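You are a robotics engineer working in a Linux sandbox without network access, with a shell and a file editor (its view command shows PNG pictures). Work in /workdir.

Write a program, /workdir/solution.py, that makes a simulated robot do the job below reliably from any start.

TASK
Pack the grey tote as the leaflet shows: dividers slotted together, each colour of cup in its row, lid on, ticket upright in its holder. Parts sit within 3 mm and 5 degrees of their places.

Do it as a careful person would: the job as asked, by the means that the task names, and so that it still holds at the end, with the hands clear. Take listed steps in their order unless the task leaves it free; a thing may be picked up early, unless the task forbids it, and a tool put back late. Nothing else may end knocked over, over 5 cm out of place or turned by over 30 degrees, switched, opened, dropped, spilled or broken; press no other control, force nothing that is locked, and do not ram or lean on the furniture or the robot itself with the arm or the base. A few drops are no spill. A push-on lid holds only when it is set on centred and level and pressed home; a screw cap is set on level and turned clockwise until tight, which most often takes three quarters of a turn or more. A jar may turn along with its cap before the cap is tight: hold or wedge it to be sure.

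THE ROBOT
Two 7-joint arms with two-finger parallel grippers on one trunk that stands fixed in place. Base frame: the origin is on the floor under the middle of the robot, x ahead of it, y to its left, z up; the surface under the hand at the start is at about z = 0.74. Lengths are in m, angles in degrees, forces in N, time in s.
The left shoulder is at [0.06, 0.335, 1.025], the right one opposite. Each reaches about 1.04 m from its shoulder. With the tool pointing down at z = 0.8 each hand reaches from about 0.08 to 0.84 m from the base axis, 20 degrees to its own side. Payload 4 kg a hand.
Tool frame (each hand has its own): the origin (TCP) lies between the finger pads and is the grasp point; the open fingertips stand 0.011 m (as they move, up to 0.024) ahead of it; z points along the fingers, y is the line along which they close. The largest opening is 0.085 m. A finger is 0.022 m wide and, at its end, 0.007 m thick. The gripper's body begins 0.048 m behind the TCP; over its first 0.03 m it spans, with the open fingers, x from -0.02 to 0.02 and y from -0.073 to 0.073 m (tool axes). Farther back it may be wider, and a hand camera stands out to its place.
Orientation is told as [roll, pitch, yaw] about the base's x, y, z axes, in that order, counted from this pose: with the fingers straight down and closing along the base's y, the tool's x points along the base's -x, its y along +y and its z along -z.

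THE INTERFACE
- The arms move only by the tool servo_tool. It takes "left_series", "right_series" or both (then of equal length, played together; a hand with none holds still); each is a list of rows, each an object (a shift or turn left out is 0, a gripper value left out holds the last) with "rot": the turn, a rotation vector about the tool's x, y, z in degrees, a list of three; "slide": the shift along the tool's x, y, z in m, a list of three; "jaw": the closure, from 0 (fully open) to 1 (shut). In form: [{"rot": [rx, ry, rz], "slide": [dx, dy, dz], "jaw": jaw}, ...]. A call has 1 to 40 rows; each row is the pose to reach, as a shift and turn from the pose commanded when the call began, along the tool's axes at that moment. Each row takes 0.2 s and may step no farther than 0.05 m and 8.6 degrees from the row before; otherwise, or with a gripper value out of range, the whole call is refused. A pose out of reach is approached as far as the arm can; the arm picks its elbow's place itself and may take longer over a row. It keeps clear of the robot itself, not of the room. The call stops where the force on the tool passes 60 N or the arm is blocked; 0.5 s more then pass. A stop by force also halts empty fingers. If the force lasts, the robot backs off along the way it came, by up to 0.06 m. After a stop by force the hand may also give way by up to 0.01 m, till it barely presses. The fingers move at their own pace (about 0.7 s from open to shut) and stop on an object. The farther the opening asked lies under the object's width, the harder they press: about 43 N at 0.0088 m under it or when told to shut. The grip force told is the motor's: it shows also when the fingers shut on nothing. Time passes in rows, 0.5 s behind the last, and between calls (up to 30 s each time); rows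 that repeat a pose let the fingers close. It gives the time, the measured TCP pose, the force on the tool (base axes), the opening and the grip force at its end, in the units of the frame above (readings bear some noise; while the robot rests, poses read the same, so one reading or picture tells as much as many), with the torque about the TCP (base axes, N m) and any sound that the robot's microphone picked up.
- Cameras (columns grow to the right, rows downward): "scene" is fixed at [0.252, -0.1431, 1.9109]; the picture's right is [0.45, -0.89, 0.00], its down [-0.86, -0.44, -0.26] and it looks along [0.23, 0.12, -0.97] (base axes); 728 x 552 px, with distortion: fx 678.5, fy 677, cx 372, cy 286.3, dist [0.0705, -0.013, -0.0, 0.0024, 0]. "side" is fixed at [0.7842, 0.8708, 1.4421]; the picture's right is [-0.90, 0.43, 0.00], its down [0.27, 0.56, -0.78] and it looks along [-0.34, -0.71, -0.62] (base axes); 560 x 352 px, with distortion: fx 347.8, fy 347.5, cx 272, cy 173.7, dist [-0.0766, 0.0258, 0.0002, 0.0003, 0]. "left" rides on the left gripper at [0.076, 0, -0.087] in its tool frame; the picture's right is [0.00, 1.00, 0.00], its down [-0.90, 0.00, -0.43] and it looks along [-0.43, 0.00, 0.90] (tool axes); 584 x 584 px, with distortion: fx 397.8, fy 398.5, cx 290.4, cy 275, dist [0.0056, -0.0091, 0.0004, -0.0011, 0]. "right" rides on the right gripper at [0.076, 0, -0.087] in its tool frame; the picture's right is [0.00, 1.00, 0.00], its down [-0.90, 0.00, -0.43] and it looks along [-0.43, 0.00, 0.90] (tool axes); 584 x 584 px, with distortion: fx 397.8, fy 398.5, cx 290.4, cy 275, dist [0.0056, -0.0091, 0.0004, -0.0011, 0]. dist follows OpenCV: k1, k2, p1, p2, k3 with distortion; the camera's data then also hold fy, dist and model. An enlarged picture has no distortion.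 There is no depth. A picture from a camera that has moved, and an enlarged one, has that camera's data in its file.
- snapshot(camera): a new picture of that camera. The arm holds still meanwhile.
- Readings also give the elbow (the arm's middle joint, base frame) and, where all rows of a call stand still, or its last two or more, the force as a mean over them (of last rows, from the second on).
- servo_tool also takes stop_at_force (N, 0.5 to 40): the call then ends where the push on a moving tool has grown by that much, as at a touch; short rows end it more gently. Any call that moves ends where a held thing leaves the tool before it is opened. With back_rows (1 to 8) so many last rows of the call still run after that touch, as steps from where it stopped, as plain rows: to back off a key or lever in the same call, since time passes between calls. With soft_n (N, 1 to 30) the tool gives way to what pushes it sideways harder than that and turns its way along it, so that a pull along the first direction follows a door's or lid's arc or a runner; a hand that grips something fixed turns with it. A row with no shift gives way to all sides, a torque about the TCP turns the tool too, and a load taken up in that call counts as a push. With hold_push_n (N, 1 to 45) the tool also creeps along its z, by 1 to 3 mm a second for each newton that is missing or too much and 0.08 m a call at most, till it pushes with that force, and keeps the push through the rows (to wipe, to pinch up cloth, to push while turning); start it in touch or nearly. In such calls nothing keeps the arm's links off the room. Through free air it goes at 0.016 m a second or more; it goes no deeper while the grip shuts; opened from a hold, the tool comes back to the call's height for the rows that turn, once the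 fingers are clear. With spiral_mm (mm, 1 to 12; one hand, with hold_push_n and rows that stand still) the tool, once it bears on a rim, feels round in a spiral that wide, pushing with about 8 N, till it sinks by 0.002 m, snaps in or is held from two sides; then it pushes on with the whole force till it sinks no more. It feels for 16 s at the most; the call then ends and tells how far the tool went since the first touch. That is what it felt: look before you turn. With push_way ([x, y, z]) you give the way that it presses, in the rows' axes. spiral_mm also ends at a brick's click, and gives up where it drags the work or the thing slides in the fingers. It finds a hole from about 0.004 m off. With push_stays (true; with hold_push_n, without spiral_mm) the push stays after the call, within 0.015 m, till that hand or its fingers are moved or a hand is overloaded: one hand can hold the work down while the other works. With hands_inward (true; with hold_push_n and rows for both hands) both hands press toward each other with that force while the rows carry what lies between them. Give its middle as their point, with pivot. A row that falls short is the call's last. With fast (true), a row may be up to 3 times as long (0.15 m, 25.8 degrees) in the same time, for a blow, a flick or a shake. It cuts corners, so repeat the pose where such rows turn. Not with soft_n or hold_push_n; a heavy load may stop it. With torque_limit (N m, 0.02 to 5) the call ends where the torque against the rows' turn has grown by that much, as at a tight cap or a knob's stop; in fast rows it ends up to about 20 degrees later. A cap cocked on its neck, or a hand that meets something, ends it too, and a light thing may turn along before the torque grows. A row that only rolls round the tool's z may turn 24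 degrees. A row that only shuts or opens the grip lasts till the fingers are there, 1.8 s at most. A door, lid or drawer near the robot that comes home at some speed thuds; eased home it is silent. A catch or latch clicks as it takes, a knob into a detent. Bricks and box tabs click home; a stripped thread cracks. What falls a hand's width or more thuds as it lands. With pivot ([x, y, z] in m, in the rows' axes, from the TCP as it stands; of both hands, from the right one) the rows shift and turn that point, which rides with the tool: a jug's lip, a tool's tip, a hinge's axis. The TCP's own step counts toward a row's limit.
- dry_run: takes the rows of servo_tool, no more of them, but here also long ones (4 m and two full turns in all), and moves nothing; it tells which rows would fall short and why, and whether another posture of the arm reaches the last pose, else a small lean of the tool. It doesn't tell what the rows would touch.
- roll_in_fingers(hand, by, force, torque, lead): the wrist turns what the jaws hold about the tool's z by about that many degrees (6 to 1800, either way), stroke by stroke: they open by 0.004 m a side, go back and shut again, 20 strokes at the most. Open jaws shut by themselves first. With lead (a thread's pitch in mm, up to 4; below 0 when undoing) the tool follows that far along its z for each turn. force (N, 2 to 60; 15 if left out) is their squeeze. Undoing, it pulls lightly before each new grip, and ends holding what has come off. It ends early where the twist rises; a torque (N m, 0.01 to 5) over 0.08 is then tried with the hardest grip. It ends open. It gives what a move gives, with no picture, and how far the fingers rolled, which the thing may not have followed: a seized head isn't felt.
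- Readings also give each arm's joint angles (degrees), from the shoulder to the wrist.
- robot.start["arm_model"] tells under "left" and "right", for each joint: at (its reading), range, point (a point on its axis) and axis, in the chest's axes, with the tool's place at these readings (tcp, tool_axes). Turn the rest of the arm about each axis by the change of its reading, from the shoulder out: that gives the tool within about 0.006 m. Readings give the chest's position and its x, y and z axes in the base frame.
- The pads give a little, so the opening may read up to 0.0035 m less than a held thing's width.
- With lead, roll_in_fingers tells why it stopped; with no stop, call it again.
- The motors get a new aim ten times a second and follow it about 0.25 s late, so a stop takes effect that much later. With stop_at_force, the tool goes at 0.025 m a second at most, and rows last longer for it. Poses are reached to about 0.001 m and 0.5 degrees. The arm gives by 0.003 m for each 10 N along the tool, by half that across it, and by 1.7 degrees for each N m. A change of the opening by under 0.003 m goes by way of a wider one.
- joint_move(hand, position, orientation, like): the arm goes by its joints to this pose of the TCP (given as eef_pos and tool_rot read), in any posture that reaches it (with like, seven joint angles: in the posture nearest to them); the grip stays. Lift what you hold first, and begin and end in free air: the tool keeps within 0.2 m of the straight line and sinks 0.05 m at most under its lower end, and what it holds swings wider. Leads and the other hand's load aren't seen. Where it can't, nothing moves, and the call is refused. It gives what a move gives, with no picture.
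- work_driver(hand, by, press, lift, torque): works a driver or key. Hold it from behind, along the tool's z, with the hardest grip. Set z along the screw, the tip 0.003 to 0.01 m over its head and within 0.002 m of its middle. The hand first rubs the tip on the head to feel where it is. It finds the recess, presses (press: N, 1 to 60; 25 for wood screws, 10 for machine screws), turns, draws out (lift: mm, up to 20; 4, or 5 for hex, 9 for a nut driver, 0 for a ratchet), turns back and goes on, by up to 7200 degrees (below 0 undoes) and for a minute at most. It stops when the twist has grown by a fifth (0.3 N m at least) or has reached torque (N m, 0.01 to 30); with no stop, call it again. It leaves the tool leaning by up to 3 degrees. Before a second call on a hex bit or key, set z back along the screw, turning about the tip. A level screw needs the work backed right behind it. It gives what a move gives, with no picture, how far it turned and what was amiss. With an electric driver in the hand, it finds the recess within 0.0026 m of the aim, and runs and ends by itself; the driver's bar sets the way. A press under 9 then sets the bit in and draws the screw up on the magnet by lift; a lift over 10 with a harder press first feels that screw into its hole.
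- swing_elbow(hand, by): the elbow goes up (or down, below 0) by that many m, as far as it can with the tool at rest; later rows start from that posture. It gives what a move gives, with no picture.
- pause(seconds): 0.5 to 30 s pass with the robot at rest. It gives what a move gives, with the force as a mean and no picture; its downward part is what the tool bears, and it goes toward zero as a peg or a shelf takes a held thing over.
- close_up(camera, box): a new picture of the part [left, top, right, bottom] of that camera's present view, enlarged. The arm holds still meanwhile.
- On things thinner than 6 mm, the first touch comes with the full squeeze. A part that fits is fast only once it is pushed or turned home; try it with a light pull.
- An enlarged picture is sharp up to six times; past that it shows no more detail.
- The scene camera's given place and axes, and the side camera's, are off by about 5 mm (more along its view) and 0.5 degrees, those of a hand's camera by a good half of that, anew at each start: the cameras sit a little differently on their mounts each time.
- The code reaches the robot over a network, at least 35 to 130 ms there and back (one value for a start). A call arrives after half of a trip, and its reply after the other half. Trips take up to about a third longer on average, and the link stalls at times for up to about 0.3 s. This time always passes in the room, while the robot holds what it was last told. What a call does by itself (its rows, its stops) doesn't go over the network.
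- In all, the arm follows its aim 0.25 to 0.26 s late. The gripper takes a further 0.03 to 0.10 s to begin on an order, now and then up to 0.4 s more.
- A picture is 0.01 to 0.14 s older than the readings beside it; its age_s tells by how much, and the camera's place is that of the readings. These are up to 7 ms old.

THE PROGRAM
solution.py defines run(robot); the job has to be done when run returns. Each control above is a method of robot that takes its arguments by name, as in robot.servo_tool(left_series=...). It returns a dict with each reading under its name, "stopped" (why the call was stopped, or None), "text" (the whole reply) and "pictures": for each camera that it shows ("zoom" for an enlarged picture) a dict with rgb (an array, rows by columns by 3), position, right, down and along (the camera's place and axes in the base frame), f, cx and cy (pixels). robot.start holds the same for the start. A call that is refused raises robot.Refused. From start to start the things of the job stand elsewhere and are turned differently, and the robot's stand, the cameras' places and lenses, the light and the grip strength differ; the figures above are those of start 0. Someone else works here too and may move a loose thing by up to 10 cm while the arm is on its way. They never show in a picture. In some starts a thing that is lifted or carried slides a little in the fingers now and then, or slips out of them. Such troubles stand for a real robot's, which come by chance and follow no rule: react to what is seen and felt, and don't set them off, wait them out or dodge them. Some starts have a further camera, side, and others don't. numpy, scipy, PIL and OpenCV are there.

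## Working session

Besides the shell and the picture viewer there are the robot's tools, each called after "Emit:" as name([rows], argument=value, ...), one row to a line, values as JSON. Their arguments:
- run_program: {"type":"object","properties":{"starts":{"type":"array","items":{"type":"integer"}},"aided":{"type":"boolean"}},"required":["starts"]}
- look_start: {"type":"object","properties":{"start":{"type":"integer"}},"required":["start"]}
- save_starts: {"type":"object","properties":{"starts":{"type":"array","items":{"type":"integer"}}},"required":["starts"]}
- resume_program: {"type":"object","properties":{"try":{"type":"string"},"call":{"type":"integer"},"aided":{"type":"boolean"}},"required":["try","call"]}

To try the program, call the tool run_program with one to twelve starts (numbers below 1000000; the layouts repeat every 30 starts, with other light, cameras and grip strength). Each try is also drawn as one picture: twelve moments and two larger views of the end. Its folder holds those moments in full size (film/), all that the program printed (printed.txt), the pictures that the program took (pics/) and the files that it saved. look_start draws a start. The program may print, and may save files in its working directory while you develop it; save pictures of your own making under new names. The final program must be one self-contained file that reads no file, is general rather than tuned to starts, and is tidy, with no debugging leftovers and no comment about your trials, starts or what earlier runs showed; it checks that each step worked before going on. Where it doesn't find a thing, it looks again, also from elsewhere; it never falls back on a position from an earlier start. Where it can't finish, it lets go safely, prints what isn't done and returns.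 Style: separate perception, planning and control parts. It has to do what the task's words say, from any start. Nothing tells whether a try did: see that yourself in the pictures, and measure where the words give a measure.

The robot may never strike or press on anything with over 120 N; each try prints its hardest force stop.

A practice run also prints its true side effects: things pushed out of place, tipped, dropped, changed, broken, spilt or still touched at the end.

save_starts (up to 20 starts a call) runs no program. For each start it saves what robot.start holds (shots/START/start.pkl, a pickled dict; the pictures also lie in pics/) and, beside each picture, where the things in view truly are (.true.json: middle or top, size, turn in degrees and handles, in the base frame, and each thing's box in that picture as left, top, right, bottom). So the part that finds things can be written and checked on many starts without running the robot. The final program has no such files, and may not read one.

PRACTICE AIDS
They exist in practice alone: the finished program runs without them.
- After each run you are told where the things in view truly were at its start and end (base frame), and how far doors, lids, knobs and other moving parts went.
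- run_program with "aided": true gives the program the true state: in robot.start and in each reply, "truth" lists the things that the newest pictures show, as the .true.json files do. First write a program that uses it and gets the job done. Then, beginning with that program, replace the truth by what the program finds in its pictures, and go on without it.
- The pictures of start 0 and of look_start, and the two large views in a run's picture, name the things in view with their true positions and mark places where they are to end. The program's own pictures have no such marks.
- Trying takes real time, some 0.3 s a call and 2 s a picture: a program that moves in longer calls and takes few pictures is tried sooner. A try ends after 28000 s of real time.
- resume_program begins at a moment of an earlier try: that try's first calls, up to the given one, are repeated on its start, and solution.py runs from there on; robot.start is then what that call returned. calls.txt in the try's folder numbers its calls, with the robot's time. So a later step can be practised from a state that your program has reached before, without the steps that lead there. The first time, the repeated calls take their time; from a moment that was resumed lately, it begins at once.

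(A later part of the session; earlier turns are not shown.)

```bash
cd /workdir; cat src/a_head.py
```

```text
"""Packs the grey tote: dividers, cups by colour, lid and ticket.

After the shared geometry and the sizes of the parts, the file has four
parts: perception (pictures to poses), planning (reach, clearance, grips and
viewpoints), control (the arms) and the job itself. Lengths are in metres and
angles in radians unless a name says otherwise.
"""
import copy
import functools
import itertools
from dataclasses import dataclass, field, replace

import cv2
import numpy as np
from scipy import fft
from scipy.spatial import KDTree
from scipy.spatial.transform import Rotation

# ================================================================= geometry

X, Y, Z = np.eye(3)
MM = 0.001
DEG = np.pi / 180


def norm(v):
    return np.linalg.norm(v, axis=-1)


def unit(v):
    return v / np.maximum(norm(v), 1e-12)[..., None]


def turn(vector):
    """Rotation matrix of a rotation vector."""
    return cv2.Rodrigues(np.asarray(vector, float))[0]


def turn_vector(matrix):
    return Rotation.from_matrix(matrix).as_rotvec()


def angle_between(a, b):
    return np.arctan2(norm(np.cross(a, b)), np.dot(a, b))


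def swing(a, b):
    """Rotation vector of the shortest turn that takes direction a to b."""
    return unit(np.cross(a, b)) * angle_between(a, b)


def wrap(angle, period=2 * np.pi):
    return (angle + period / 2) % period - period / 2


def signed(*angles):
    return sorted({sign * angle * DEG for angle in angles for sign in (-1, 1)}, key=abs)


def heading(v):
    return np.arctan2(v[1], v[0])


def level(angle):
    """Level unit vector with this heading."""
    return np.array([np.cos(angle), np.sin(angle), 0.0])


def corners(low, high):
    return np.array(list(itertools.product(*zip(low, high))), float)


def circle(radius, height, count=32):
    angles = np.arange(count) * 2 * np.pi / count
    return np.stack([radius * np.cos(angles), radius * np.sin(angles), np.full(count, height)], 1)


class Pose:
    """A rigid transform: position p and rotation R."""

    def __init__(self, p=(0, 0, 0), R=None):
        self.p = np.array(p, float)
        self.R = np.eye(3) if R is None else np.array(R, float)

    @staticmethod
    def flat(x, y, z, yaw=0.0):
        return Pose((x, y, z), turn(Z * yaw))

    @staticmethod
    def of(step):
        """The pose made of a shift (three values) and a rotation vector."""
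        return Pose(step[:3], turn(step[3:]))

    def __matmul__(self, other):
        return Pose(self.p + self.R @ other.p, self.R @ other.R)

    def __call__(self, points):
        return np.asarray(points) @ self.R.T + self.p

    def local(self, points):
        return (np.asarray(points) - self.p) @ self.R

    def inverse(self):
        return Pose(-self.R.T @ self.p, self.R.T)

    def shifted(self, by):
        return Pose(self.p + by, self.R)

    def step_to(self, other):
        """Shift and rotation vector, in this pose's axes, that lead to the other."""
        return np.concatenate([self.local(other.p), turn_vector(self.R.T @ other.R)])

    @property
    def yaw(self):
        return heading(self.R[:, 0])

    @property
    def tilt(self):
        return angle_between(self.R[:, 2], Z)


HALF_TURN = Pose.flat(0, 0, 0, np.pi)

# ============================================================ the work's sizes
# Each part's frame has its origin under the middle of the part, z up and x
# along its length. The tote's ticket holder is on its -y wall.

TABLE = 0.74
BOARD = 8 * MM
TOTE = np.array([235, 177, 58]) * MM
TOTE_WALL, TOTE_FLOOR, PITCH = 3 * MM, 4 * MM, 58 * MM
HOLDER_LOW, HOLDER_HIGH = np.array([-34, -95.5, 9]) * MM, np.array([34, -88.5, 35]) * MM
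LONG, SHORT, TICKET = np.array([(228, 3, 36), (170, 3, 36), (60, 1.5, 70)]) * MM
CHAMFER, TAPER = 2.85 * MM, 11 * MM
DIVIDERS = {"long divider": LONG, "short divider": SHORT}
PLATES = {**DIVIDERS, "ticket": TICKET}
LID, LID_PLUG = np.array([235, 177, 9]) * MM, 6 * MM
HANDLE = np.array([80, 14, 18]) * MM
CUP_HEIGHT, CUP_RADIUS, CUP_BORE = 46 * MM, 23 * MM, 20.5 * MM
CUP_PROFILE = np.array([(0, 14.5), (2, 14.5), (8, 20), (22, 22.4), (35, 22.9), (46, 23)]) * MM
LEAFLET = np.array([155, 410, 260]) * MM

# Where the parts belong, in the tote's frame.
DIVIDER_PLACES = ([("long divider", Pose.flat(0, y * PITCH, TOTE_FLOOR)) for y in (0.5, -0.5)]
                  + [("short divider", Pose.flat(x * PITCH, 0, TOTE_FLOOR, np.pi / 2)) for x in (0, -1, 1)])
CUP_PLACES = [(colour, Pose.flat(x * PITCH, y * PITCH, TOTE_FLOOR))
              for colour, y in (("blue", 1), ("green", 0), ("white", -1))
              for x in (-1.5, -0.5, 0.5, 1.5)]
COUNTS = {"long divider": 2, "short divider": 3, "ticket": 1}
LID_PLACE = Pose.flat(0, 0, TOTE[2] - LID_PLUG)
TICKET_PLACE = Pose((0, -90.4 * MM, 10.5 * MM))


def block(size, base=0.0):
    """Low and high corner of a box that stands centred at this height."""
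    return size * (-0.5, -0.5, 0) + Z * base, size * (0.5, 0.5, 1) + Z * base


def tapered(size):
    """Corners of a divider, whose ends draw in towards its top and bottom."""
    low, high = block(size)
    return np.concatenate([corners(low + inset, high - inset) for inset in (X * CHAMFER, Z * TAPER)])


CUP_POINTS = np.concatenate([circle(radius, height) for height, radius in CUP_PROFILE])
SOLIDS = {"long divider": [tapered(LONG)], "short divider": [tapered(SHORT)],
          "lid": [corners(*block(LID)), corners(*block(HANDLE, LID[2]))],
          "ticket": [corners(*block(TICKET))], "cup": [CUP_POINTS]}


@dataclass(eq=False)
class Part:
    """A thing to be packed.

    place is where it belongs in the tote, once it has been put there; stray
    marks a divider or ticket that has come down somewhere out of its stand.
    """
    kind: str
    pose: Pose
    colour: str = ""
    place: Pose = None
    stray: bool = False

    @property
    def name(self):
        return f"{self.colour} {self.kind}".strip()

    @property
    def solids(self):
        return [self.pose(points) for points in SOLIDS[self.kind]]

    @property
    def middle(self):
        return self.pose(Z * SOLIDS[self.kind][0][:, 2].max() / 2)

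    @property
    def upright(self):
        return self.pose.tilt < 40 * DEG


# ============================================================ the hand's sizes

DOWN = np.diag([-1.0, 1.0, -1.0])
CAMERA = Pose((0.076, 0, -0.087), np.array([[0, 1, 0], [-0.9028, 0, -0.43], [-0.43, 0, 0.9028]]).T)


def fingertip(opening):
    """How far the fingertips stand ahead of the TCP at this opening."""
    return np.sqrt(0.0571 ** 2 - (opening / 2 - 0.0049) ** 2) - 0.0325


def hand_parts(opening):
    """The hand as convex pieces, each given by its corners in the tool frame."""
    face, tip = opening / 2 / MM, fingertip(opening) / MM
    shut = 1 - opening / 0.085
    knee = (62 - 7 * shut ** 2, -87 + 23 * shut)
    outlines = [
        (11, [(face, tip), (face + 7, tip), (face + 7, tip - 37.5), (face, tip - 37.5)]),
        (7, [(face + 7, tip - 6), (face + 13.5, tip - 8), (face + 13.5, tip - 40), (face + 7, tip - 40)]),
        (14, [(face + 1, tip - 39), (face + 14, tip - 39), (face + 31, tip - 46), (face + 32, tip - 55),
              (face + 1, tip - 52)]),
        (19.5, [(face + 1, tip - 43), (face + 14, tip - 43), (22, -78), (6, -78)]),
        (14, [(face + 19, tip - 53), (face + 32, tip - 49), (knee[0] + 9, knee[1]), (knee[0], knee[1] - 8),
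              (30, -85), (22, -72)])]
    parts = [np.array([(x, side * y, z) for x in (-half, half) for y, z in outline])
             for half, outline in outlines for side in (-1, 1)]
    parts += [corners((-30, -38, -100), (30, 38, -64)), corners((-45, -45, -135), (45, 45, -100)),
              corners((58, -20, -120), (101, 20, -81)), corners((-56, -25, -126), (-28, 25, -82)),
              corners((-47, -47, -200), (83, 47, -135))]
    return [part * MM for part in parts]
```

```bash
cd /workdir; cat src/e_plan.py | head -520
```

```text
# ================================================================= planning
# -------------------------------------------------------------------- reach

SHOULDERS = {"left": np.array([0.06, 0.335, 1.025]), "right": np.array([0.06, -0.335, 1.025])}
UPPER_ARM, FOREARM, WRIST = 0.421, 0.3143, 0.3095
CRUISE = TABLE + 0.09


def opposite(side):
    return "right" if side == "left" else "left"


def wrist(tool):
    return tool.p - WRIST * tool.R[:, 2]


def strain(side, tool, give=0.0):
    """How awkward a tool pose is for an arm with its elbow up: 0 is easy, inf is out of reach."""
    arm = wrist(tool) - SHOULDERS[side]
    length = norm(arm)
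    if not 0.258 - 0.01 * give < length < 0.732 + 0.002 * give:
        return np.inf
    way = arm / length
    along = (UPPER_ARM ** 2 - FOREARM ** 2 + length ** 2) / (2 * length)
    forearm = unit(arm - way * along - unit(Z - way[2] * way) * np.sqrt(UPPER_ARM ** 2 - along ** 2))
    x, y, z = forearm @ tool.R
    bend, roll = np.arccos(np.clip(z, -1, 1)) / DEG, abs(np.arctan2(y, x)) / DEG
    square = unit(tool.R @ (y, -x, 0)) @ unit(np.array([-way[1], way[0], 0]))
    if not 18 - 10 * give < bend < 110 + 5 * give or roll > 145 + 25 * give or square < 0.35 - 0.3 * give:
        return np.inf
    return (max(0, length - 0.70) * 30 + max(0, 0.30 - length) * 15 + max(0, roll - 90) / 70
            + max(0, bend - 100) / 20 + max(0, 35 - bend) / 30 + max(0, 0.8 - square))


def bearing(side, tool):
    """Heading from the shoulder to the wrist."""
    return heading(wrist(tool) - SHOULDERS[side])


def pointing(twist, lean=(0, 0, 0)):
    """Tool axes: pointing down, twisted about the vertical, then leant."""
    return turn(lean) @ turn(Z * twist) @ DOWN


def lean_and_twist(side, tool):
    """Inverse of pointing; the twist is unwrapped to the range that the wrist can roll through."""
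    lean = swing(Z, -tool.R[:, 2])
    twist, ahead = heading((turn(-lean) @ tool.R @ DOWN)[:, 0]), bearing(side, tool)
    return lean, ahead + (twist - ahead) % (2 * np.pi)


def path(side, start, twist, goals, stride, swivel):
    """Tool poses, no farther apart than stride and swivel, from a start with about this twist by way of the goals."""
    lean, start_twist = lean_and_twist(side, start)
    here = np.array([*start.p, *lean, twist + wrap(start_twist - twist)])
    for goal in goals:
        lean, twist = lean_and_twist(side, goal)
        leg = np.array([*goal.p, *lean, twist]) - here
        count = max(1, int(np.ceil(max(norm(leg[:3]) / stride, (norm(leg[3:6]) + abs(leg[6])) / swivel))))
        for _ in range(count):
            here = here + leg / count
            yield Pose(here[:3], pointing(here[6], here[3:6]))


PARKS = {"left": Pose((0.28, 0.58, 1.0), pointing(225 * DEG)), "right": Pose((0.36, -0.38, 0.98), pointing(170 * DEG))}

# ---------------------------------------------------------------- clearance


def cloud(points, spacing):
    """Points along all lines between the corners of a convex thing."""
    lines = [np.linspace(a, b, int(norm(b - a) / spacing) + 2) for a, b in itertools.combinations(points, 2)]
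    lines = np.concatenate(lines)
    return lines[np.unique(np.round(lines / spacing), axis=0, return_index=True)[1]]


@functools.lru_cache(maxsize=None)
def hand_clouds(opening):
    """Points of the fingers and of the rest of the hand."""
    parts = hand_parts(opening)
    return [np.concatenate([np.concatenate([part, cloud(part, spacing)]) for part in group])
            for group, spacing in ((parts[:4], 4 * MM), (parts[4:], 10 * MM))]


def bulk(opening, load=None):
    """Points of the hand and of the part that it holds, whose pose is in the tool frame."""
    held = [] if load is None else [points if load.kind == "cup" else cloud(points, 0.015) for points in load.solids]
    return np.concatenate(hand_clouds(round(opening, 2)) + held)


class Terrain:
    """The height of what stands on the table, with margins of several widths.

    Room to the right of the last cup is not counted on, so the wrist stays left of border.
    """

    CELL, LOW, SHAPE = 2 * MM, np.array([0.1, -0.9]), (560, 900)
    MARGINS = (1, 2, 4, 8, 14)

    def __init__(self, solids, leaflet, cloth, border):
        height = np.zeros(self.SHAPE, np.float32)
        for points in sorted(solids, key=lambda points: points[:, 2].max()):
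            outline = cv2.convexHull(self.cells(points)[:, ::-1].astype(np.int32))
            cv2.fillConvexPoly(height, outline, float(points[:, 2].max()))
        if len(cloth):
            cells = tuple(self.cells(cloth).T)
            height[cells] = np.maximum(height[cells], TABLE + 0.045)
        if leaflet is not None:
            places = self.LOW + np.moveaxis(np.indices(self.SHAPE), 0, -1) * self.CELL
            local = (places - leaflet.p[:2]) @ leaflet.R[:2, :2]
            under = (local[..., 0] > -0.005) & (local[..., 0] < 0.2) & (np.abs(local[..., 1]) < LEAFLET[1] / 2 + 0.01)
            slope = TABLE + np.minimum((local[..., 0] + 0.012) / LEAFLET[0], 1.05) * LEAFLET[2]
            height = np.maximum(height, (slope * under).astype(np.float32))
        self.widened = [cv2.dilate(height, disc(margin, 1)) for margin in self.MARGINS]
        self.border = border

    def cells(self, points):
        return np.clip(np.round((points[:, :2] - self.LOW) / self.CELL).astype(int), 0, np.array(self.SHAPE) - 1)

    def room(self, points, floor=CRUISE - 0.01):
        """The widest margin that these points keep from all things; 0 if they touch one or the floor."""
        if points[:, 2].min() < floor:
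            return 0.0
        cells, room = tuple(self.cells(points).T), 0.0
        for margin, height in zip(self.MARGINS, self.widened):
            if (points[:, 2] - height[cells]).min() < margin * self.CELL * 0.6:
                break
            room = margin * self.CELL
        return room

    def strain(self, side, tool, give=0.0):
        """An arm's strain, raised where its hand comes near the parked one."""
        apart = min(norm((point - PARKS[opposite(side)].p)[:2]) for point in (tool.p, wrist(tool)))
        if wrist(tool)[1] < self.border - 0.02 * give or apart < 0.28 - 0.03 * give:
            return np.inf
        return strain(side, tool, give) + 3 * max(0, 0.45 - apart)

    def crowding(self, tool, opening):
        """A cost for a hand that has little room down among the things; inf for none."""
        fingers, body = hand_clouds(opening)
        rooms = self.room(tool(fingers), TABLE + 4 * MM), self.room(tool(body), TABLE + BOARD + 0.01)
        return 2 * MM / rooms[0] + 4 * MM / rooms[1] if min(rooms) else np.inf

    def hover(self, tool, points):
        """The lowest pose straight over this one that is clear of all things."""
        tool = tool.shifted(Z * max(0, CRUISE - tool(points)[:, 2].min()))
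        raised = (tool.shifted(Z * height) for height in np.arange(0, 0.08, 0.005))
        return next((pose for pose in raised if self.room(pose(points)) > 0.02), tool)


def route(side, start, twist, goal, terrain, points):
    """Waypoints that take the hand, given as points, to the goal in the clear; None if there are none.

    An arm that begins in a pose which would not be planned gets a short stretch to come out of it.
    """
    least = max(2 * MM, min(16 * MM, terrain.room(start(points)), terrain.room(goal(points))))
    stretch = 0.15 if terrain.strain(side, start, 0.5) == np.inf else 0.0

    def passable(way):
        return all((norm(step.p - start.p) < stretch or terrain.strain(side, step, 1) < np.inf)
                   and terrain.room(step(points)) >= least for step in path(side, start, twist, way, 0.02, 8 * DEG))

    def raised(pose, height, back=0.0):
        return pose.shifted(Z * max(0, height - pose.p[2]) - level(bearing(side, pose)) * back)

    ways = [[goal]]
    for back in (0, 0.04, 0.12):
        ways += [[raised(start, height, back), raised(goal, height, back), goal] for height in (0.89, 0.94, 1.0)]
    midway = pointing((twist + lean_and_twist(side, goal)[1]) / 2)
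    for ahead in ((bearing(side, start) + bearing(side, goal)) / 2, 0):
        middle = SHOULDERS[side] + level(ahead) * 0.48
        ways += [[raised(start, 0.9, back), Pose((*middle[:2], height), midway), raised(goal, 0.9, back), goal]
                 for back in (0, 0.03) for height in (0.93, 1.05)]
    return next(filter(passable, ways), None)


# --------------------------------------------------------------- viewpoints

SIGHT = CAMERA.R @ unit(np.array([0, -0.22, 1]))


def viewpoints(side, now, target, distance, terrain, points, slant=(0, 0, 0), twists=None):
    """Tool poses, the best first, from which the camera has the target in the free part of its picture.

    slant is the wished level offset of the camera per unit of height over the
    target; twists are the wished twists (the present one if left out).
    """
    wished, back = unit(Z + slant), unit((SHOULDERS[side] - target) * (1, 1, 0))
    present = lean_and_twist(side, now)[1]
    across = np.cross(Z, back)
    ways = [unit(wished + back * b + across * a) for b in (0, 0.2, 0.45, 0.8, 1.3, -0.25) for a in (0, -0.3, 0.3, 0.7)]
    options = []
    for way, roll in itertools.product(ways, np.arange(45, 316, 22.5) * DEG):
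        angle = heading(-back) + roll
        axes = pointing(angle, swing(pointing(angle) @ SIGHT, -way))
        tool = Pose(target + way * distance - axes @ CAMERA.p, axes)
        turning = 0.2 * abs(angle - present) if twists is None else min(abs(wrap(angle - np.array(twists))))
        options.append((4 * angle_between(way, wished) + turning + terrain.strain(side, tool), tool))
    options.sort(key=lambda option: option[0])
    return (tool for cost, tool in options if cost < np.inf and terrain.room(tool(points)) >= 16 * MM)


# ---------------------------------------------------------------- the scene

TOTE_WALLS = [corners(np.where(out > 0, TOTE / 2 - TOTE_WALL, -TOTE / 2) * (1, 1, 0),
                      np.where(out < 0, TOTE_WALL - TOTE / 2, TOTE * (0.5, 0.5, 1))) for out in (X, -X, Y, -Y)]
LEAFLET_WEDGE = np.array([(x, y, z) for x, z in ((0, 0), (1, 1), (1.2, 0)) for y in (-0.5, 0.5)]) * LEAFLET


@dataclass
class Scene:
    """What is known of the table."""
    tote: Pose = None
    leaflet: Pose = None
    loose: list = field(default_factory=list)
    packed: list = field(default_factory=list)
    cloth: np.ndarray = ()
    flats: list = ()
    border: float = -0.4

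    @property
    def covered(self):
        return any(part.kind == "lid" for part in self.packed)

    def parts(self, name):
        return [part for part in self.loose if name in (part.name, part.kind)]

    def occupant(self, place):
        return next((part for part in self.packed if part.place is place), None)

    def add(self, part):
        (self.packed if part.place else self.loose).append(part)

    def remove(self, part):
        (self.packed if part.place else self.loose).remove(part)

    def seated(self, part, within):
        """Whether a packed part's middle lies within this distance of its place, and it stands straight."""
        meant = replace(part, pose=self.tote @ part.place)
        return norm(part.middle - meant.middle) < within and norm(meant.pose.step_to(part.pose)[3:]) < 3.5 * DEG

    def move_tote(self, pose):
        for part in self.packed:
            part.pose = pose @ self.tote.inverse() @ part.pose
        self.tote = pose

    def terrain(self, without=None):
        solids = [points for part in self.loose + self.packed if part is not without for points in part.solids]
        if self.tote is not None:
            solids += [self.tote(points) for points in TOTE_WALLS + [corners(HOLDER_LOW, HOLDER_HIGH)]]
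        if self.leaflet is None:
            solids.append(corners((0.7, -0.5, TABLE), (1.2, 0.5, TABLE + LEAFLET[2])))
        return Terrain(solids, self.leaflet, self.cloth, self.border)

    def large_things(self):
        """Solids whose images are not to be searched for cups."""
        things = [part.solids[0] for part in self.parts("lid")]
        things += [] if self.tote is None else [self.tote(corners(*block(TOTE)))]
        return things + ([] if self.leaflet is None else [self.leaflet(LEAFLET_WEDGE)])


# -------------------------------------------------------------------- grips


@dataclass(eq=False)
class Grip:
    """A way to hold a part: the tool's pose in the part's frame and the fingers' openings."""
    tool: Pose
    free: float
    hold: float
    reads: tuple
    cost: float
    sunk: float = 0.0
    scoops: bool = False


def tool_at(spot, behind, pitch, opening):
    """The tool pose, pitched about the closing line, that has the spot so far behind its fingertips."""
    axes = turn(Y * pitch) @ DOWN
    return Pose(spot - axes[:, 2] * (fingertip(opening) - behind), axes)


def edge_grips(top, width, depth, offsets, free, reads, cost=0.0):
    """Grips from above on something upright, whose fingertips reach depth under its top."""
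    return [Grip(tool_at(np.array([offset, 0, top - depth + 0.011 * abs(np.sin(pitch))]), 0, pitch, width),
                 free, max(0, width - 0.009), reads, cost + 1.5 * abs(pitch) + 25 * abs(offset + 0.008 * np.sin(pitch)))
            for pitch in signed(0, 10, 20, 30, 38) for offset in np.array(offsets) * MM - 0.008 * np.sin(pitch)]


# The cells leave no room for fingers beside a cup, so it goes in on fingers spread within it.
INNER_GRIPS = [Grip(tool_at(Z * 0.033, 0.0205 - 0.011 * abs(pitch), pitch, 0), 0.0, 0.0167, (0.006, 0.016),
                    3 * abs(pitch), 0.033) for pitch in signed(0, 8, 16)]
OUTER_GRIPS = [Grip(tool_at(Z * 0.03, 0.007, pitch, 0.044), 0.06, 0.038, (0.04, 0.048), 0.5)
               for pitch in signed(0, 20, 33, 45, 57, 70, 87, 110, 135, 155)]
GRIPS = {
    "long divider": edge_grips(LONG[2], LONG[1], 0.024, (0, -25, 25), 0.012, (0.0015, 0.0045)),
    "short divider": edge_grips(SHORT[2], SHORT[1], 0.024, (0,), 0.012, (0.0015, 0.0045)),
    "cup": INNER_GRIPS,
    "lid": edge_grips(LID[2] + HANDLE[2], HANDLE[1], 0.0145, (0, -15, 15), 0.034, (0.011, 0.016)),
    "ticket": edge_grips(TICKET[2], TICKET[1], 0.016, (0,), 0.014, (0.0005, 0.003))}
# For a divider that has come to stand close to other things.
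TIGHT_GRIPS = {kind: [grip for depth in (0.024, 0.013, 0.007)
                      for grip in edge_grips(LONG[2], LONG[1], depth, offsets, 0.0095, (0.0015, 0.0045), 0.02 / depth)]
               for kind, offsets in (("long divider", (0, -40, 40, -75, 75)), ("short divider", (0, -58, 58)))}
WALL_GRIPS = [replace(grip, tool=Pose.flat(*(out * (TOTE - TOTE_WALL) / 2), heading(out) + way) @ grip.tool)
              for grip in edge_grips(TOTE[2], TOTE_WALL, 0.013, (0,), 0.014, (0.0015, 0.0045))[:3]
              for out in (X, -X, Y, -Y) for way in signed(90)]
# Not grips, but shut fingertips that rest on a spot, or across a divider's top.
RAKES = [Grip(tool_at(0 * Z, 0, pitch, 0), 0.0, 0.0, (), abs(pitch)) for pitch in signed(0, 10, 20)]
TAMPERS = [replace(grip, tool=Pose.flat(0, 0, LONG[2], np.pi / 2) @ grip.tool) for grip in RAKES]


def stances(kind, pose):
    """The poses that a part of this kind cannot be told from."""
    count = 16 if kind == "cup" and abs(pose.R[2, 2]) > 0.9 else 2
    return [pose @ Pose.flat(0, 0, 0, 2 * np.pi * k / count) for k in range(count)]


# ---------------------------------------------------------------- transfers


@dataclass
class Transfer:
    """Which arm takes which part with which grip, and the stances in which it is taken and put."""
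    cost: float
    side: str
    part: Part
    grip: Grip
    taken: Pose
    put: Pose

    @property
    def load(self):
        """The part as it is held, with its pose in the tool frame."""
        return replace(self.part, pose=(self.taken @ self.grip.tool).inverse() @ self.part.pose, place=None)


def easiest(side, poses, grip, terrain):
    """Cost and choice of the pose in which a part is easiest to get at with this grip."""
    options = []
    for pose in poses:
        tool = pose @ grip.tool
        cost = terrain.strain(side, tool.shifted(Z * 0.08))
        if cost < np.inf:
            options.append((max(cost, terrain.strain(side, tool)), pose))
    best = np.inf, None
    for cost, pose in sorted(options, key=lambda option: option[0]):
        if cost >= best[0] - 0.1:
            break
        best = min(best, (cost + terrain.crowding(pose @ grip.tool, grip.free), pose), key=lambda option: option[0])
    return best


def disfavour(failed, part, side, grip):
    """The cost that failed transfers add to their like."""
    return sum(0.3 * (old.side == side) + 0.3 * (old.grip is grip) + 0.5
               for old in failed if norm(old.part.middle - part.middle) < 0.02)


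def plan_transfer(scene, parts, grips, places, failed):
    """The cheapest transfer of one of the parts to one of the places; None if there is none."""
    around_places = scene.terrain(without=parts[0] if len(parts) == 1 else None)
    putting = functools.cache(lambda side, grip: easiest(side, places, grip, around_places))
    best = None
    for part in parts:
        terrain = scene.terrain(without=part)
        for side, grip in itertools.product(SHOULDERS, grips):
            cost, taken = easiest(side, stances(part.kind, part.pose), grip, terrain)
            cost += grip.cost + disfavour(failed, part, side, grip)
            limit = np.inf if best is None else best.cost
            if cost < limit and cost + putting(side, grip)[0] < limit:
                best = Transfer(cost + putting(side, grip)[0], side, part, grip, taken, putting(side, grip)[1])
    return best


def within_reach(scene, tote):
    """Whether all parts could be brought to a tote that stands here, even if it creeps a little."""
    def serves(side, grip, kind, pose):
        tools = [stance @ grip.tool for stance in stances(kind, pose)]
        return any(max(strain(side, tool), strain(side, tool.shifted(Z * 0.08))) < np.inf for tool in tools)

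    places = DIVIDER_PLACES + [("cup", place) for _, place in CUP_PLACES] + [("lid", LID_PLACE), ("ticket", TICKET_PLACE)]
    for kind, place in places:
        sources = [] if kind == "cup" else [part.pose for part in scene.parts(kind) if part.upright]
        for creep in circle(0.012, 0, 3):
            if not any(all(serves(side, grip, kind, pose) for pose in [tote.shifted(creep) @ place] + sources)
                       for grip in GRIPS[kind] for side in SHOULDERS):
                return False
    return True


def plan_haul(scene):
    """A short slide of the tote that brings all of it within reach; None if none is needed or will do."""
    if within_reach(scene, scene.tote):
        return None
    terrain, foot = replace(scene, tote=None).terrain(), cloud(corners(*block(TOTE)), 0.01)
    for length, aside in itertools.product((0.02, 0.032), signed(0, 25, 50)):
        goal = scene.tote.shifted(-level(aside) * length)
        if terrain.room(goal(foot), TABLE - MM) >= 8 * MM and within_reach(scene, goal):
            hauls = [Transfer(max(easiest(side, [pose], grip, terrain)[0] for pose in (scene.tote, goal))
                              + 10 * norm(np.cross(scene.tote.R @ grip.tool.p, level(aside))[2:]),
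                              side, None, grip, scene.tote, goal) for side in SHOULDERS for grip in WALL_GRIPS]
            return min((haul for haul in hauls if haul.cost < np.inf), key=lambda haul: haul.cost, default=None)
    return None


def staging_spots(scene, place):
    """Free flat spots from which a standing cup can be taken to this place, the handiest first."""
    terrain = scene.terrain()
    ways = [(side, grip) for side, grip in itertools.product(SHOULDERS, INNER_GRIPS)
            if easiest(side, stances("cup", place), grip, terrain)[0] < np.inf]
    spots = []
    for spot in scene.flats:
        if terrain.room(spot + circle(0.03, 0.02, 12), TABLE) >= 16 * MM:
            poses = stances("cup", Pose(spot))[::4]
            cost = min((grip.cost + terrain.strain(side, (pose @ grip.tool).shifted(Z * 0.08))
                        for side, grip in ways for pose in poses), default=np.inf)
            spots.append((cost + abs(spot[1] + 0.2), spot))
    chosen = []
    for cost, spot in sorted(spots, key=lambda item: item[0]):
        if cost < np.inf and len(chosen) < 10 and all(norm(spot - rival) > 0.055 for rival in chosen):
            chosen.append(spot)
    return chosen


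def easy_to_stand(pose):
    """Whether an arm can take a cup that lies like this by a grip that also suits it when it stands."""
    tools = [stance @ grip.tool for stance in stances("cup", pose) for grip in OUTER_GRIPS[5:7]]
    return any(tool.R[2, 2] < 0 and strain(side, tool) < 0.2 for tool in tools for side in SHOULDERS)


def plan_staging(scene, cups, place, failed):
    """A transfer that makes one of the cups easier to take to its place; None if there is none."""
    spots = staging_spots(scene, place)
    standing = [pose for spot in spots for pose in stances("cup", Pose(spot))[::2]]
    lying = [Pose.flat(*spot, yaw) @ ON_ITS_SIDE for spot in spots for yaw in signed(30, 90, 125)]
    lying = [stance for pose in lying if easy_to_stand(pose) for stance in stances("cup", pose)]
    upright = [cup for cup in cups if cup.upright]
    return ((upright and plan_transfer(scene, upright, INNER_GRIPS, standing, failed))
            or plan_transfer(scene, cups, OUTER_GRIPS, standing, failed)
            or plan_transfer(scene, cups, OUTER_GRIPS, lying, failed))


# ------------------------------------------------------------ fallen plates
# A plate that lies is scooped up across its breadth and handed to the other arm, which takes it by its top.
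# One that leaves no room for that, or stands upside down, is first raked into the open.

MEETING, WIDE = np.array([0.5, 0, 1.0]), 0.026


def bed(plate):
    """The frame under a fallen plate, x along the two edges that the fingers take, and the breadth it covers."""
    along = plate.pose.R[:, 2 if plate.kind == "ticket" else 0]
    across = unit(np.cross(Z, along))
    frame = Pose(plate.middle, np.column_stack([along, across, np.cross(along, across)]))
    points = frame.local(plate.solids[0])
    return frame @ Pose(Z * points[:, 2].min()), np.ptp(points[:, 1])


@functools.cache
def scoops(kind, breadth):
    offsets = {"long divider": (30, 45, 75, 88, 100), "short divider": (45, 58, 70), "ticket": (8, 20)}[kind]
    reads = (0.045, 0.062) if kind == "ticket" else (0.024, 0.038)
    grips = edge_grips(0, breadth, 0, offsets + tuple(-offset for offset in offsets), breadth + 0.011, reads)
    return [replace(grip, hold=0.0, scoops=True) for grip in grips if grip.tool.tilt > 155 * DEG]


def plan_handover(terrain, side, load, opening, places):
    """The tool pose in which this arm holds out its load, and the other's transfer from there; None if there is none."""
    other, hand, points = opposite(side), KDTree(bulk(opening)), bulk(opening, load)
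    inward = unit(SHOULDERS[other] - SHOULDERS[side])
    offers = [Pose(MEETING, pointing(twist * DEG, np.cross(inward, Z) * lean * DEG))
              for twist in range(0, 360, 20) for lean in (25, 40, 55, 70)]
    offers = [(terrain.strain(side, offer), offer) for offer in offers if terrain.room(offer(points)) >= 16 * MM]
    options = []
    for grip, stance in itertools.product(GRIPS[load.kind], stances(load.kind, load.pose)):
        cost, put = easiest(other, places, grip, terrain)
        gap = hand.query((stance @ grip.tool)(bulk(WIDE)), distance_upper_bound=0.03)[0].min()
        for effort, offer in offers if cost < np.inf and gap > 0.012 else ():
            tool = offer @ stance @ grip.tool
            if effort < np.inf and tool.R[2, 2] < 0 and (wrist(tool) - wrist(offer)) @ inward > 0.3:
                effort += max(terrain.strain(other, tool @ Pose(-Z * back)) for back in (0, 0.08))
                options.append((offer, Transfer(cost + grip.cost + effort + 0.01 / gap, other, load, grip, offer @ stance, put)))
    return min((option for option in options if option[1].cost < np.inf), key=lambda option: option[1].cost, default=None)


def scoop_options(terrain, plate, under, breadth, failed=()):
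    """The scoops for which there is room over this bed, the cheapest first."""
    options = [Transfer(easiest(side, [stance.shifted(Z * 5 * MM)], grip, terrain)[0] + grip.cost
                        + 3 * disfavour(failed, plate, side, grip), side, plate, grip, stance, None)
               for side in SHOULDERS for grip in scoops(plate.kind, round(breadth / 0.004) * 0.004)
               for stance in stances(plate.kind, under) if breadth > grip.reads[0]]
    return sorted((option for option in options if option.cost < np.inf), key=lambda option: option.cost)


def plan_rake(terrain, plate, failed):
    """A drag with the shut fingertips that lays a plate where it can be scooped up; None if there is none."""
    under, breadth = bed(plate)
    size = TICKET[::-1] if plate.kind == "ticket" else PLATES[plate.kind]
    rise = (plate.middle - under.p)[2]
    spot = Pose.flat(*(plate.middle + Z * rise * min(1, 0.02 / breadth)), under.yaw)
    ways = signed(90) if breadth < 0.6 * size[2] else signed(90, 45, 135, 0, 180)
    for length, way in itertools.product((0.02, 0.033, 0.046), ways):
        shift = level(under.yaw + way) * length
        foot = under.shifted(shift + Z * 5 * MM)(patch(size[::2], 0, count=40))
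        if terrain.room(foot, TABLE) and scoop_options(terrain, plate, under.shifted(shift), size[2]):
            rakes = [Transfer(max(easiest(side, [start.shifted(shift * share)], grip, terrain)[0] for share in (0, 0.5, 1))
                              + grip.cost + disfavour(failed, plate, side, grip), side, plate, grip, start, start.shifted(shift))
                     for side in SHOULDERS for grip in RAKES for offset in (0, -0.25, 0.25)
                     for start in stances(plate.kind, spot @ Pose(X * offset * size[0]))]
            best = min(rakes, key=lambda rake: rake.cost + 40 * norm(rake.taken.p - spot.p))
            if best.cost < np.inf:
                return best
    return None


def plan_rescue(scene, plate, places, failed):
    """A stray plate's transfer by its top, or else its scoop, or else a rake; None if there is none of them."""
```

```bash
cd /workdir; sed -n 519,530p src/e_plan.py; cat src/g_control.py
```

```text
def plan_rescue(scene, plate, places, failed):
    """A stray plate's transfer by its top, or else its scoop, or else a rake; None if there is none of them."""
    terrain, (under, breadth) = scene.terrain(without=plate), bed(plate)
    grips = GRIPS[plate.kind] + TIGHT_GRIPS.get(plate.kind, [])
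    return ((plate.upright and plan_transfer(scene, [plate], grips, places, failed))
            or next((scoop for scoop in scoop_options(terrain, plate, under, breadth, failed)
                     if plan_handover(terrain, scoop.side, scoop.load, breadth, places)), None)
            or plan_rake(terrain, plate, failed))


# ================================================================== control


class Setback(Exception):
    """A step went wrong; the scene has to be looked at again before going on."""


class Lost(Setback):
    """What the hand held has left it."""


def jaw_for(opening):
    """The closure that gives this opening."""
    return float(np.interp(opening / MM, (0, 13, 16.7, 25.5, 34.4, 55.5, 59.5, 85), (1, 0.845, 0.8, 0.7, 0.6, 0.35, 0.3, 0)))


class Arm:
    """One arm: its readings, its moves and its camera.

    Rows count from the commanded pose, which is not told; aim estimates it. Each
    move ends with an error of its own, so aim takes over only a share of that.
    """

    def __init__(self, robot, side):
        self.robot, self.side, self.mount = robot, side, Mount()
        self.load, self.grip = None, None
        self.read(robot.start)
        self.aim = self.tool

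    def read(self, reply):
        def value(name):
            return reply[f"{self.side}_{name}"]

        axes = Rotation.from_euler("xyz", value("tool_rot"), degrees=True).as_matrix()
        self.tool = Pose(value("eef_pos"), axes @ DOWN)
        self.opening, self.force = value("width"), np.array(value("wrist_force"))
        self.elbow, self.joints = np.array(value("elbow")), np.array(value("joint angles")) * DEG
        roll = self.joints[6]
        self.twist = bearing(self.side, self.tool) + np.pi + (-roll if self.side == "left" else roll)

    @property
    def sag(self):
        """How far the elbow has swung away from straight up, about the line from shoulder to wrist."""
        way = unit(wrist(self.tool) - SHOULDERS[self.side])
        return angle_between(np.cross(way, self.elbow - SHOULDERS[self.side]), np.cross(way, Z))

    @property
    def wound(self):
        """Whether the arm is twisted in itself, which brings its joints to their stops early."""
        return np.abs(self.joints[[0, 2, 4]]).max() > 95 * DEG

    @property
    def bulk(self):
        return bulk(self.opening, self.load)

    def order(self, control, **arguments):
        try:
            reply = control(**arguments)
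        except self.robot.Refused as refusal:
            raise Setback(f"the {self.side} arm refused: {refusal}") from None
        self.read(reply)
        return reply

    def send(self, rows, **options):
        """Plays rows; tells why they were stopped, if they were."""
        reply = self.order(self.robot.servo_tool, **{f"{self.side}_series": rows}, **options)
        if reply["stopped"] or "hold_push_n" in options:
            self.aim = self.tool
        if self.load and "left the tool" in (reply["stopped"] or ""):
            raise (Setback if self.holds() else Lost)(f"the {self.load.name} slipped in the fingers")
        return reply["stopped"]

    def follow(self, goals, stride, swivel, opening=None, **options):
        poses = list(path(self.side, self.aim, self.twist, goals, stride, swivel))
        for first in range(0, len(poses), 16):
            if len(poses) > 9 and not options and self.sag > 20 * DEG:
                self.raise_elbow()
            steps = [self.aim.step_to(pose) for pose in poses[first:first + 16]]
            rows = [{"slide": step[:3].tolist(), "rot": (step[3:] / DEG).tolist()} for step in steps]
            if opening is not None:
                rows[0]["jaw"] = jaw_for(opening)
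            stopped = self.send(rows, **options)
            if stopped:
                return stopped
            self.aim = self.aim @ Pose.of(steps[-1])
        error = self.aim.step_to(self.tool)
        self.aim = self.aim @ Pose.of(error * (1 if norm(error[:3]) > 0.012 else 0.4 if len(poses) == 1 else 0.15))
        return None

    def move(self, *goals, stride=0.035, opening=None, within=0.02):
        """Moves through free air by way of these poses."""
        stopped = self.follow(goals, stride, 7 * DEG, opening)
        if not stopped and norm(self.tool.p - goals[-1].p) > 0.012:
            self.raise_elbow()
            stopped = self.follow(goals[-1:], 0.01, 3 * DEG)
        if stopped or norm(self.tool.p - goals[-1].p) > within:
            raise Setback(f"the {self.side} arm did not get there: {stopped or 'it fell short'}")

    def feel(self, goal, force, stride=0.005):
        """Moves slowly to the goal; tells whether it met this force on the way."""
        return bool(self.follow([goal], stride, 3 * DEG, stop_at_force=force))

    def settle(self, goal, within=0.6 * MM):
        """Corrects what is left of the last move's error."""
        for _ in range(6):
            error = self.tool.step_to(goal)
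            if norm(error[:3] @ self.tool.R[:2].T) < within and norm(error[:3]) < 2 * within \
                    and norm(error[3:]) < 0.3 * DEG:
                break
            self.move(goal, stride=0.005)

    def lower(self, goal, clearance, force, up=Z):
        """Comes straight down on the goal, slowly over the last stretch; gives the height that is left."""
        above = goal.shifted(up * clearance)
        self.move(above, stride=0.012)
        self.settle(above, MM)
        self.feel(goal, force, 0.02)
        return (self.tool.p - goal.p) @ up

    def thread(self, goal, way, span, within):
        """Feels for a narrow opening just under the load, up to span mm either way; tells whether it sank in."""
        height = self.tool.p[2] + 2 * MM
        for offset in [0] + sorted(range(-span, span + 1), key=abs):
            aim = goal.shifted(way * offset * MM)
            self.settle(Pose((*aim.p[:2], height), aim.R), 0.5 * MM)
            if not self.feel(aim.shifted(Z * (height - aim.p[2] - 8 * MM)), 3.5, 2 * MM):
                self.feel(aim, 5, 3 * MM)
            if self.tool.p[2] - goal.p[2] < within:
                return True
            height = self.tool.p[2] + 3 * MM
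        return False

    def press(self, force, rows=6):
        """Presses straight down, then eases off; gives the height reached."""
        down = -Z @ self.tool.R
        self.send([{"slide": [0, 0, 0]}] * rows, hold_push_n=force, push_way=down.tolist())
        reached = self.tool.p[2]
        self.send([{"slide": (-down * force * 0.5 * MM).tolist()}])
        return reached

    def drag(self, by, force):
        """Moves level while it presses down."""
        rows = [{"slide": (by @ self.aim.R * share).tolist()} for share in np.linspace(0.1, 1, 10)]
        self.send(rows, hold_push_n=force, push_way=(-Z @ self.aim.R).tolist())

    def set_fingers(self, opening):
        self.send([{"jaw": jaw_for(opening)}])

    def holds(self):
        return self.grip is not None and self.grip.reads[0] < self.opening < self.grip.reads[1]

    def may_hold(self):
        """Fingers that are spread within a cup can give way, so their opening does not prove that it is gone."""
        return self.load is not None and (self.holds() or self.grip.sunk > 0)

    def check_hold(self):
        if not self.may_hold():
            raise Lost(f"the {self.load.name} is not in the fingers")

    def raise_elbow(self):
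        self.order(self.robot.swing_elbow, hand=self.side, by=0.15)

    def unwind(self):
        angles = Rotation.from_matrix(self.tool.R @ DOWN).as_euler("xyz", degrees=True)
        self.order(self.robot.joint_move, hand=self.side, position=self.tool.p.tolist(), orientation=angles.tolist(),
                   like=[0, 5, 0, 110, 0, 65, 0])
        self.aim = self.tool

    def look(self):
        picture = self.robot.snapshot(camera=self.side)["pictures"][self.side]
        return View(picture, self.mount, self.opening, self.grip.sunk if self.load else 0.0)


class Mover:
    """Takes the arms about the scene, clear of what stands in it."""

    def __init__(self, robot, scene):
        self.scene = scene
        self.arms = {side: Arm(robot, side) for side in SHOULDERS}

    def arm(self, side):
        """The arm of this side, ready to work and with the other one out of its way."""
        if self.arms[side].wound and not self.arms[side].load:
            self.park(self.arms[side])
        self.park(self.arms[opposite(side)])
        return self.arms[side]

    def arm_at(self, spot):
        """The arm whose hand is nearest to this spot, with the other one out of its way."""
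        return self.arm(min(self.arms, key=lambda side: norm((self.arms[side].tool.p - spot)[:2])))

    def park(self, arm):
        if norm(arm.tool.p - PARKS[arm.side].p) > 0.03:
            self.travel(arm, [PARKS[arm.side]])
            if arm.wound and not arm.load:
                arm.unwind()

    def lift(self, arm, spare=0.0):
        """Raises the hand until it and its load are clear of all things, with this height to spare."""
        clear = self.scene.terrain().hover(arm.tool, arm.bulk).shifted(Z * spare)
        if clear.p[2] > arm.tool.p[2] + 8 * MM:
            arm.move(clear, stride=0.012)

    def travel(self, arm, goals, opening=None, within=0.02):
        """Goes to the first of the goals to which there is a clear way."""
        terrain = self.scene.terrain()
        points = arm.bulk if opening is None else np.concatenate([arm.bulk, bulk(opening)])
        if not terrain.room(arm.tool(points)):
            arm.move(terrain.hover(arm.tool, points), stride=0.012)
        for goal in itertools.islice(goals, 4):
            way = route(arm.side, arm.tool, arm.twist, goal, terrain, points)
            if way:
                return arm.move(*way, opening=opening, within=within)
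        raise Setback(f"the {arm.side} arm has no clear way")

    def hover(self, arm, tool, opening=None, peek=0.0):
        """Goes over the pose; if it can, by peek along the tool's x from there."""
        terrain, points = self.scene.terrain(), arm.bulk if opening is None else bulk(opening)
        self.travel(arm, (terrain.hover(tool @ Pose(X * shift), points) for shift in (peek, 0)), opening)

    def look_at(self, arm, target, distance, slant=(0, 0, 0), twists=None, opening=None):
        points = arm.bulk if opening is None else bulk(opening)
        self.travel(arm, viewpoints(arm.side, arm.tool, np.array(target), distance, self.scene.terrain(),
                                    points, slant, twists), opening, 0.08)
        return arm.look()
```

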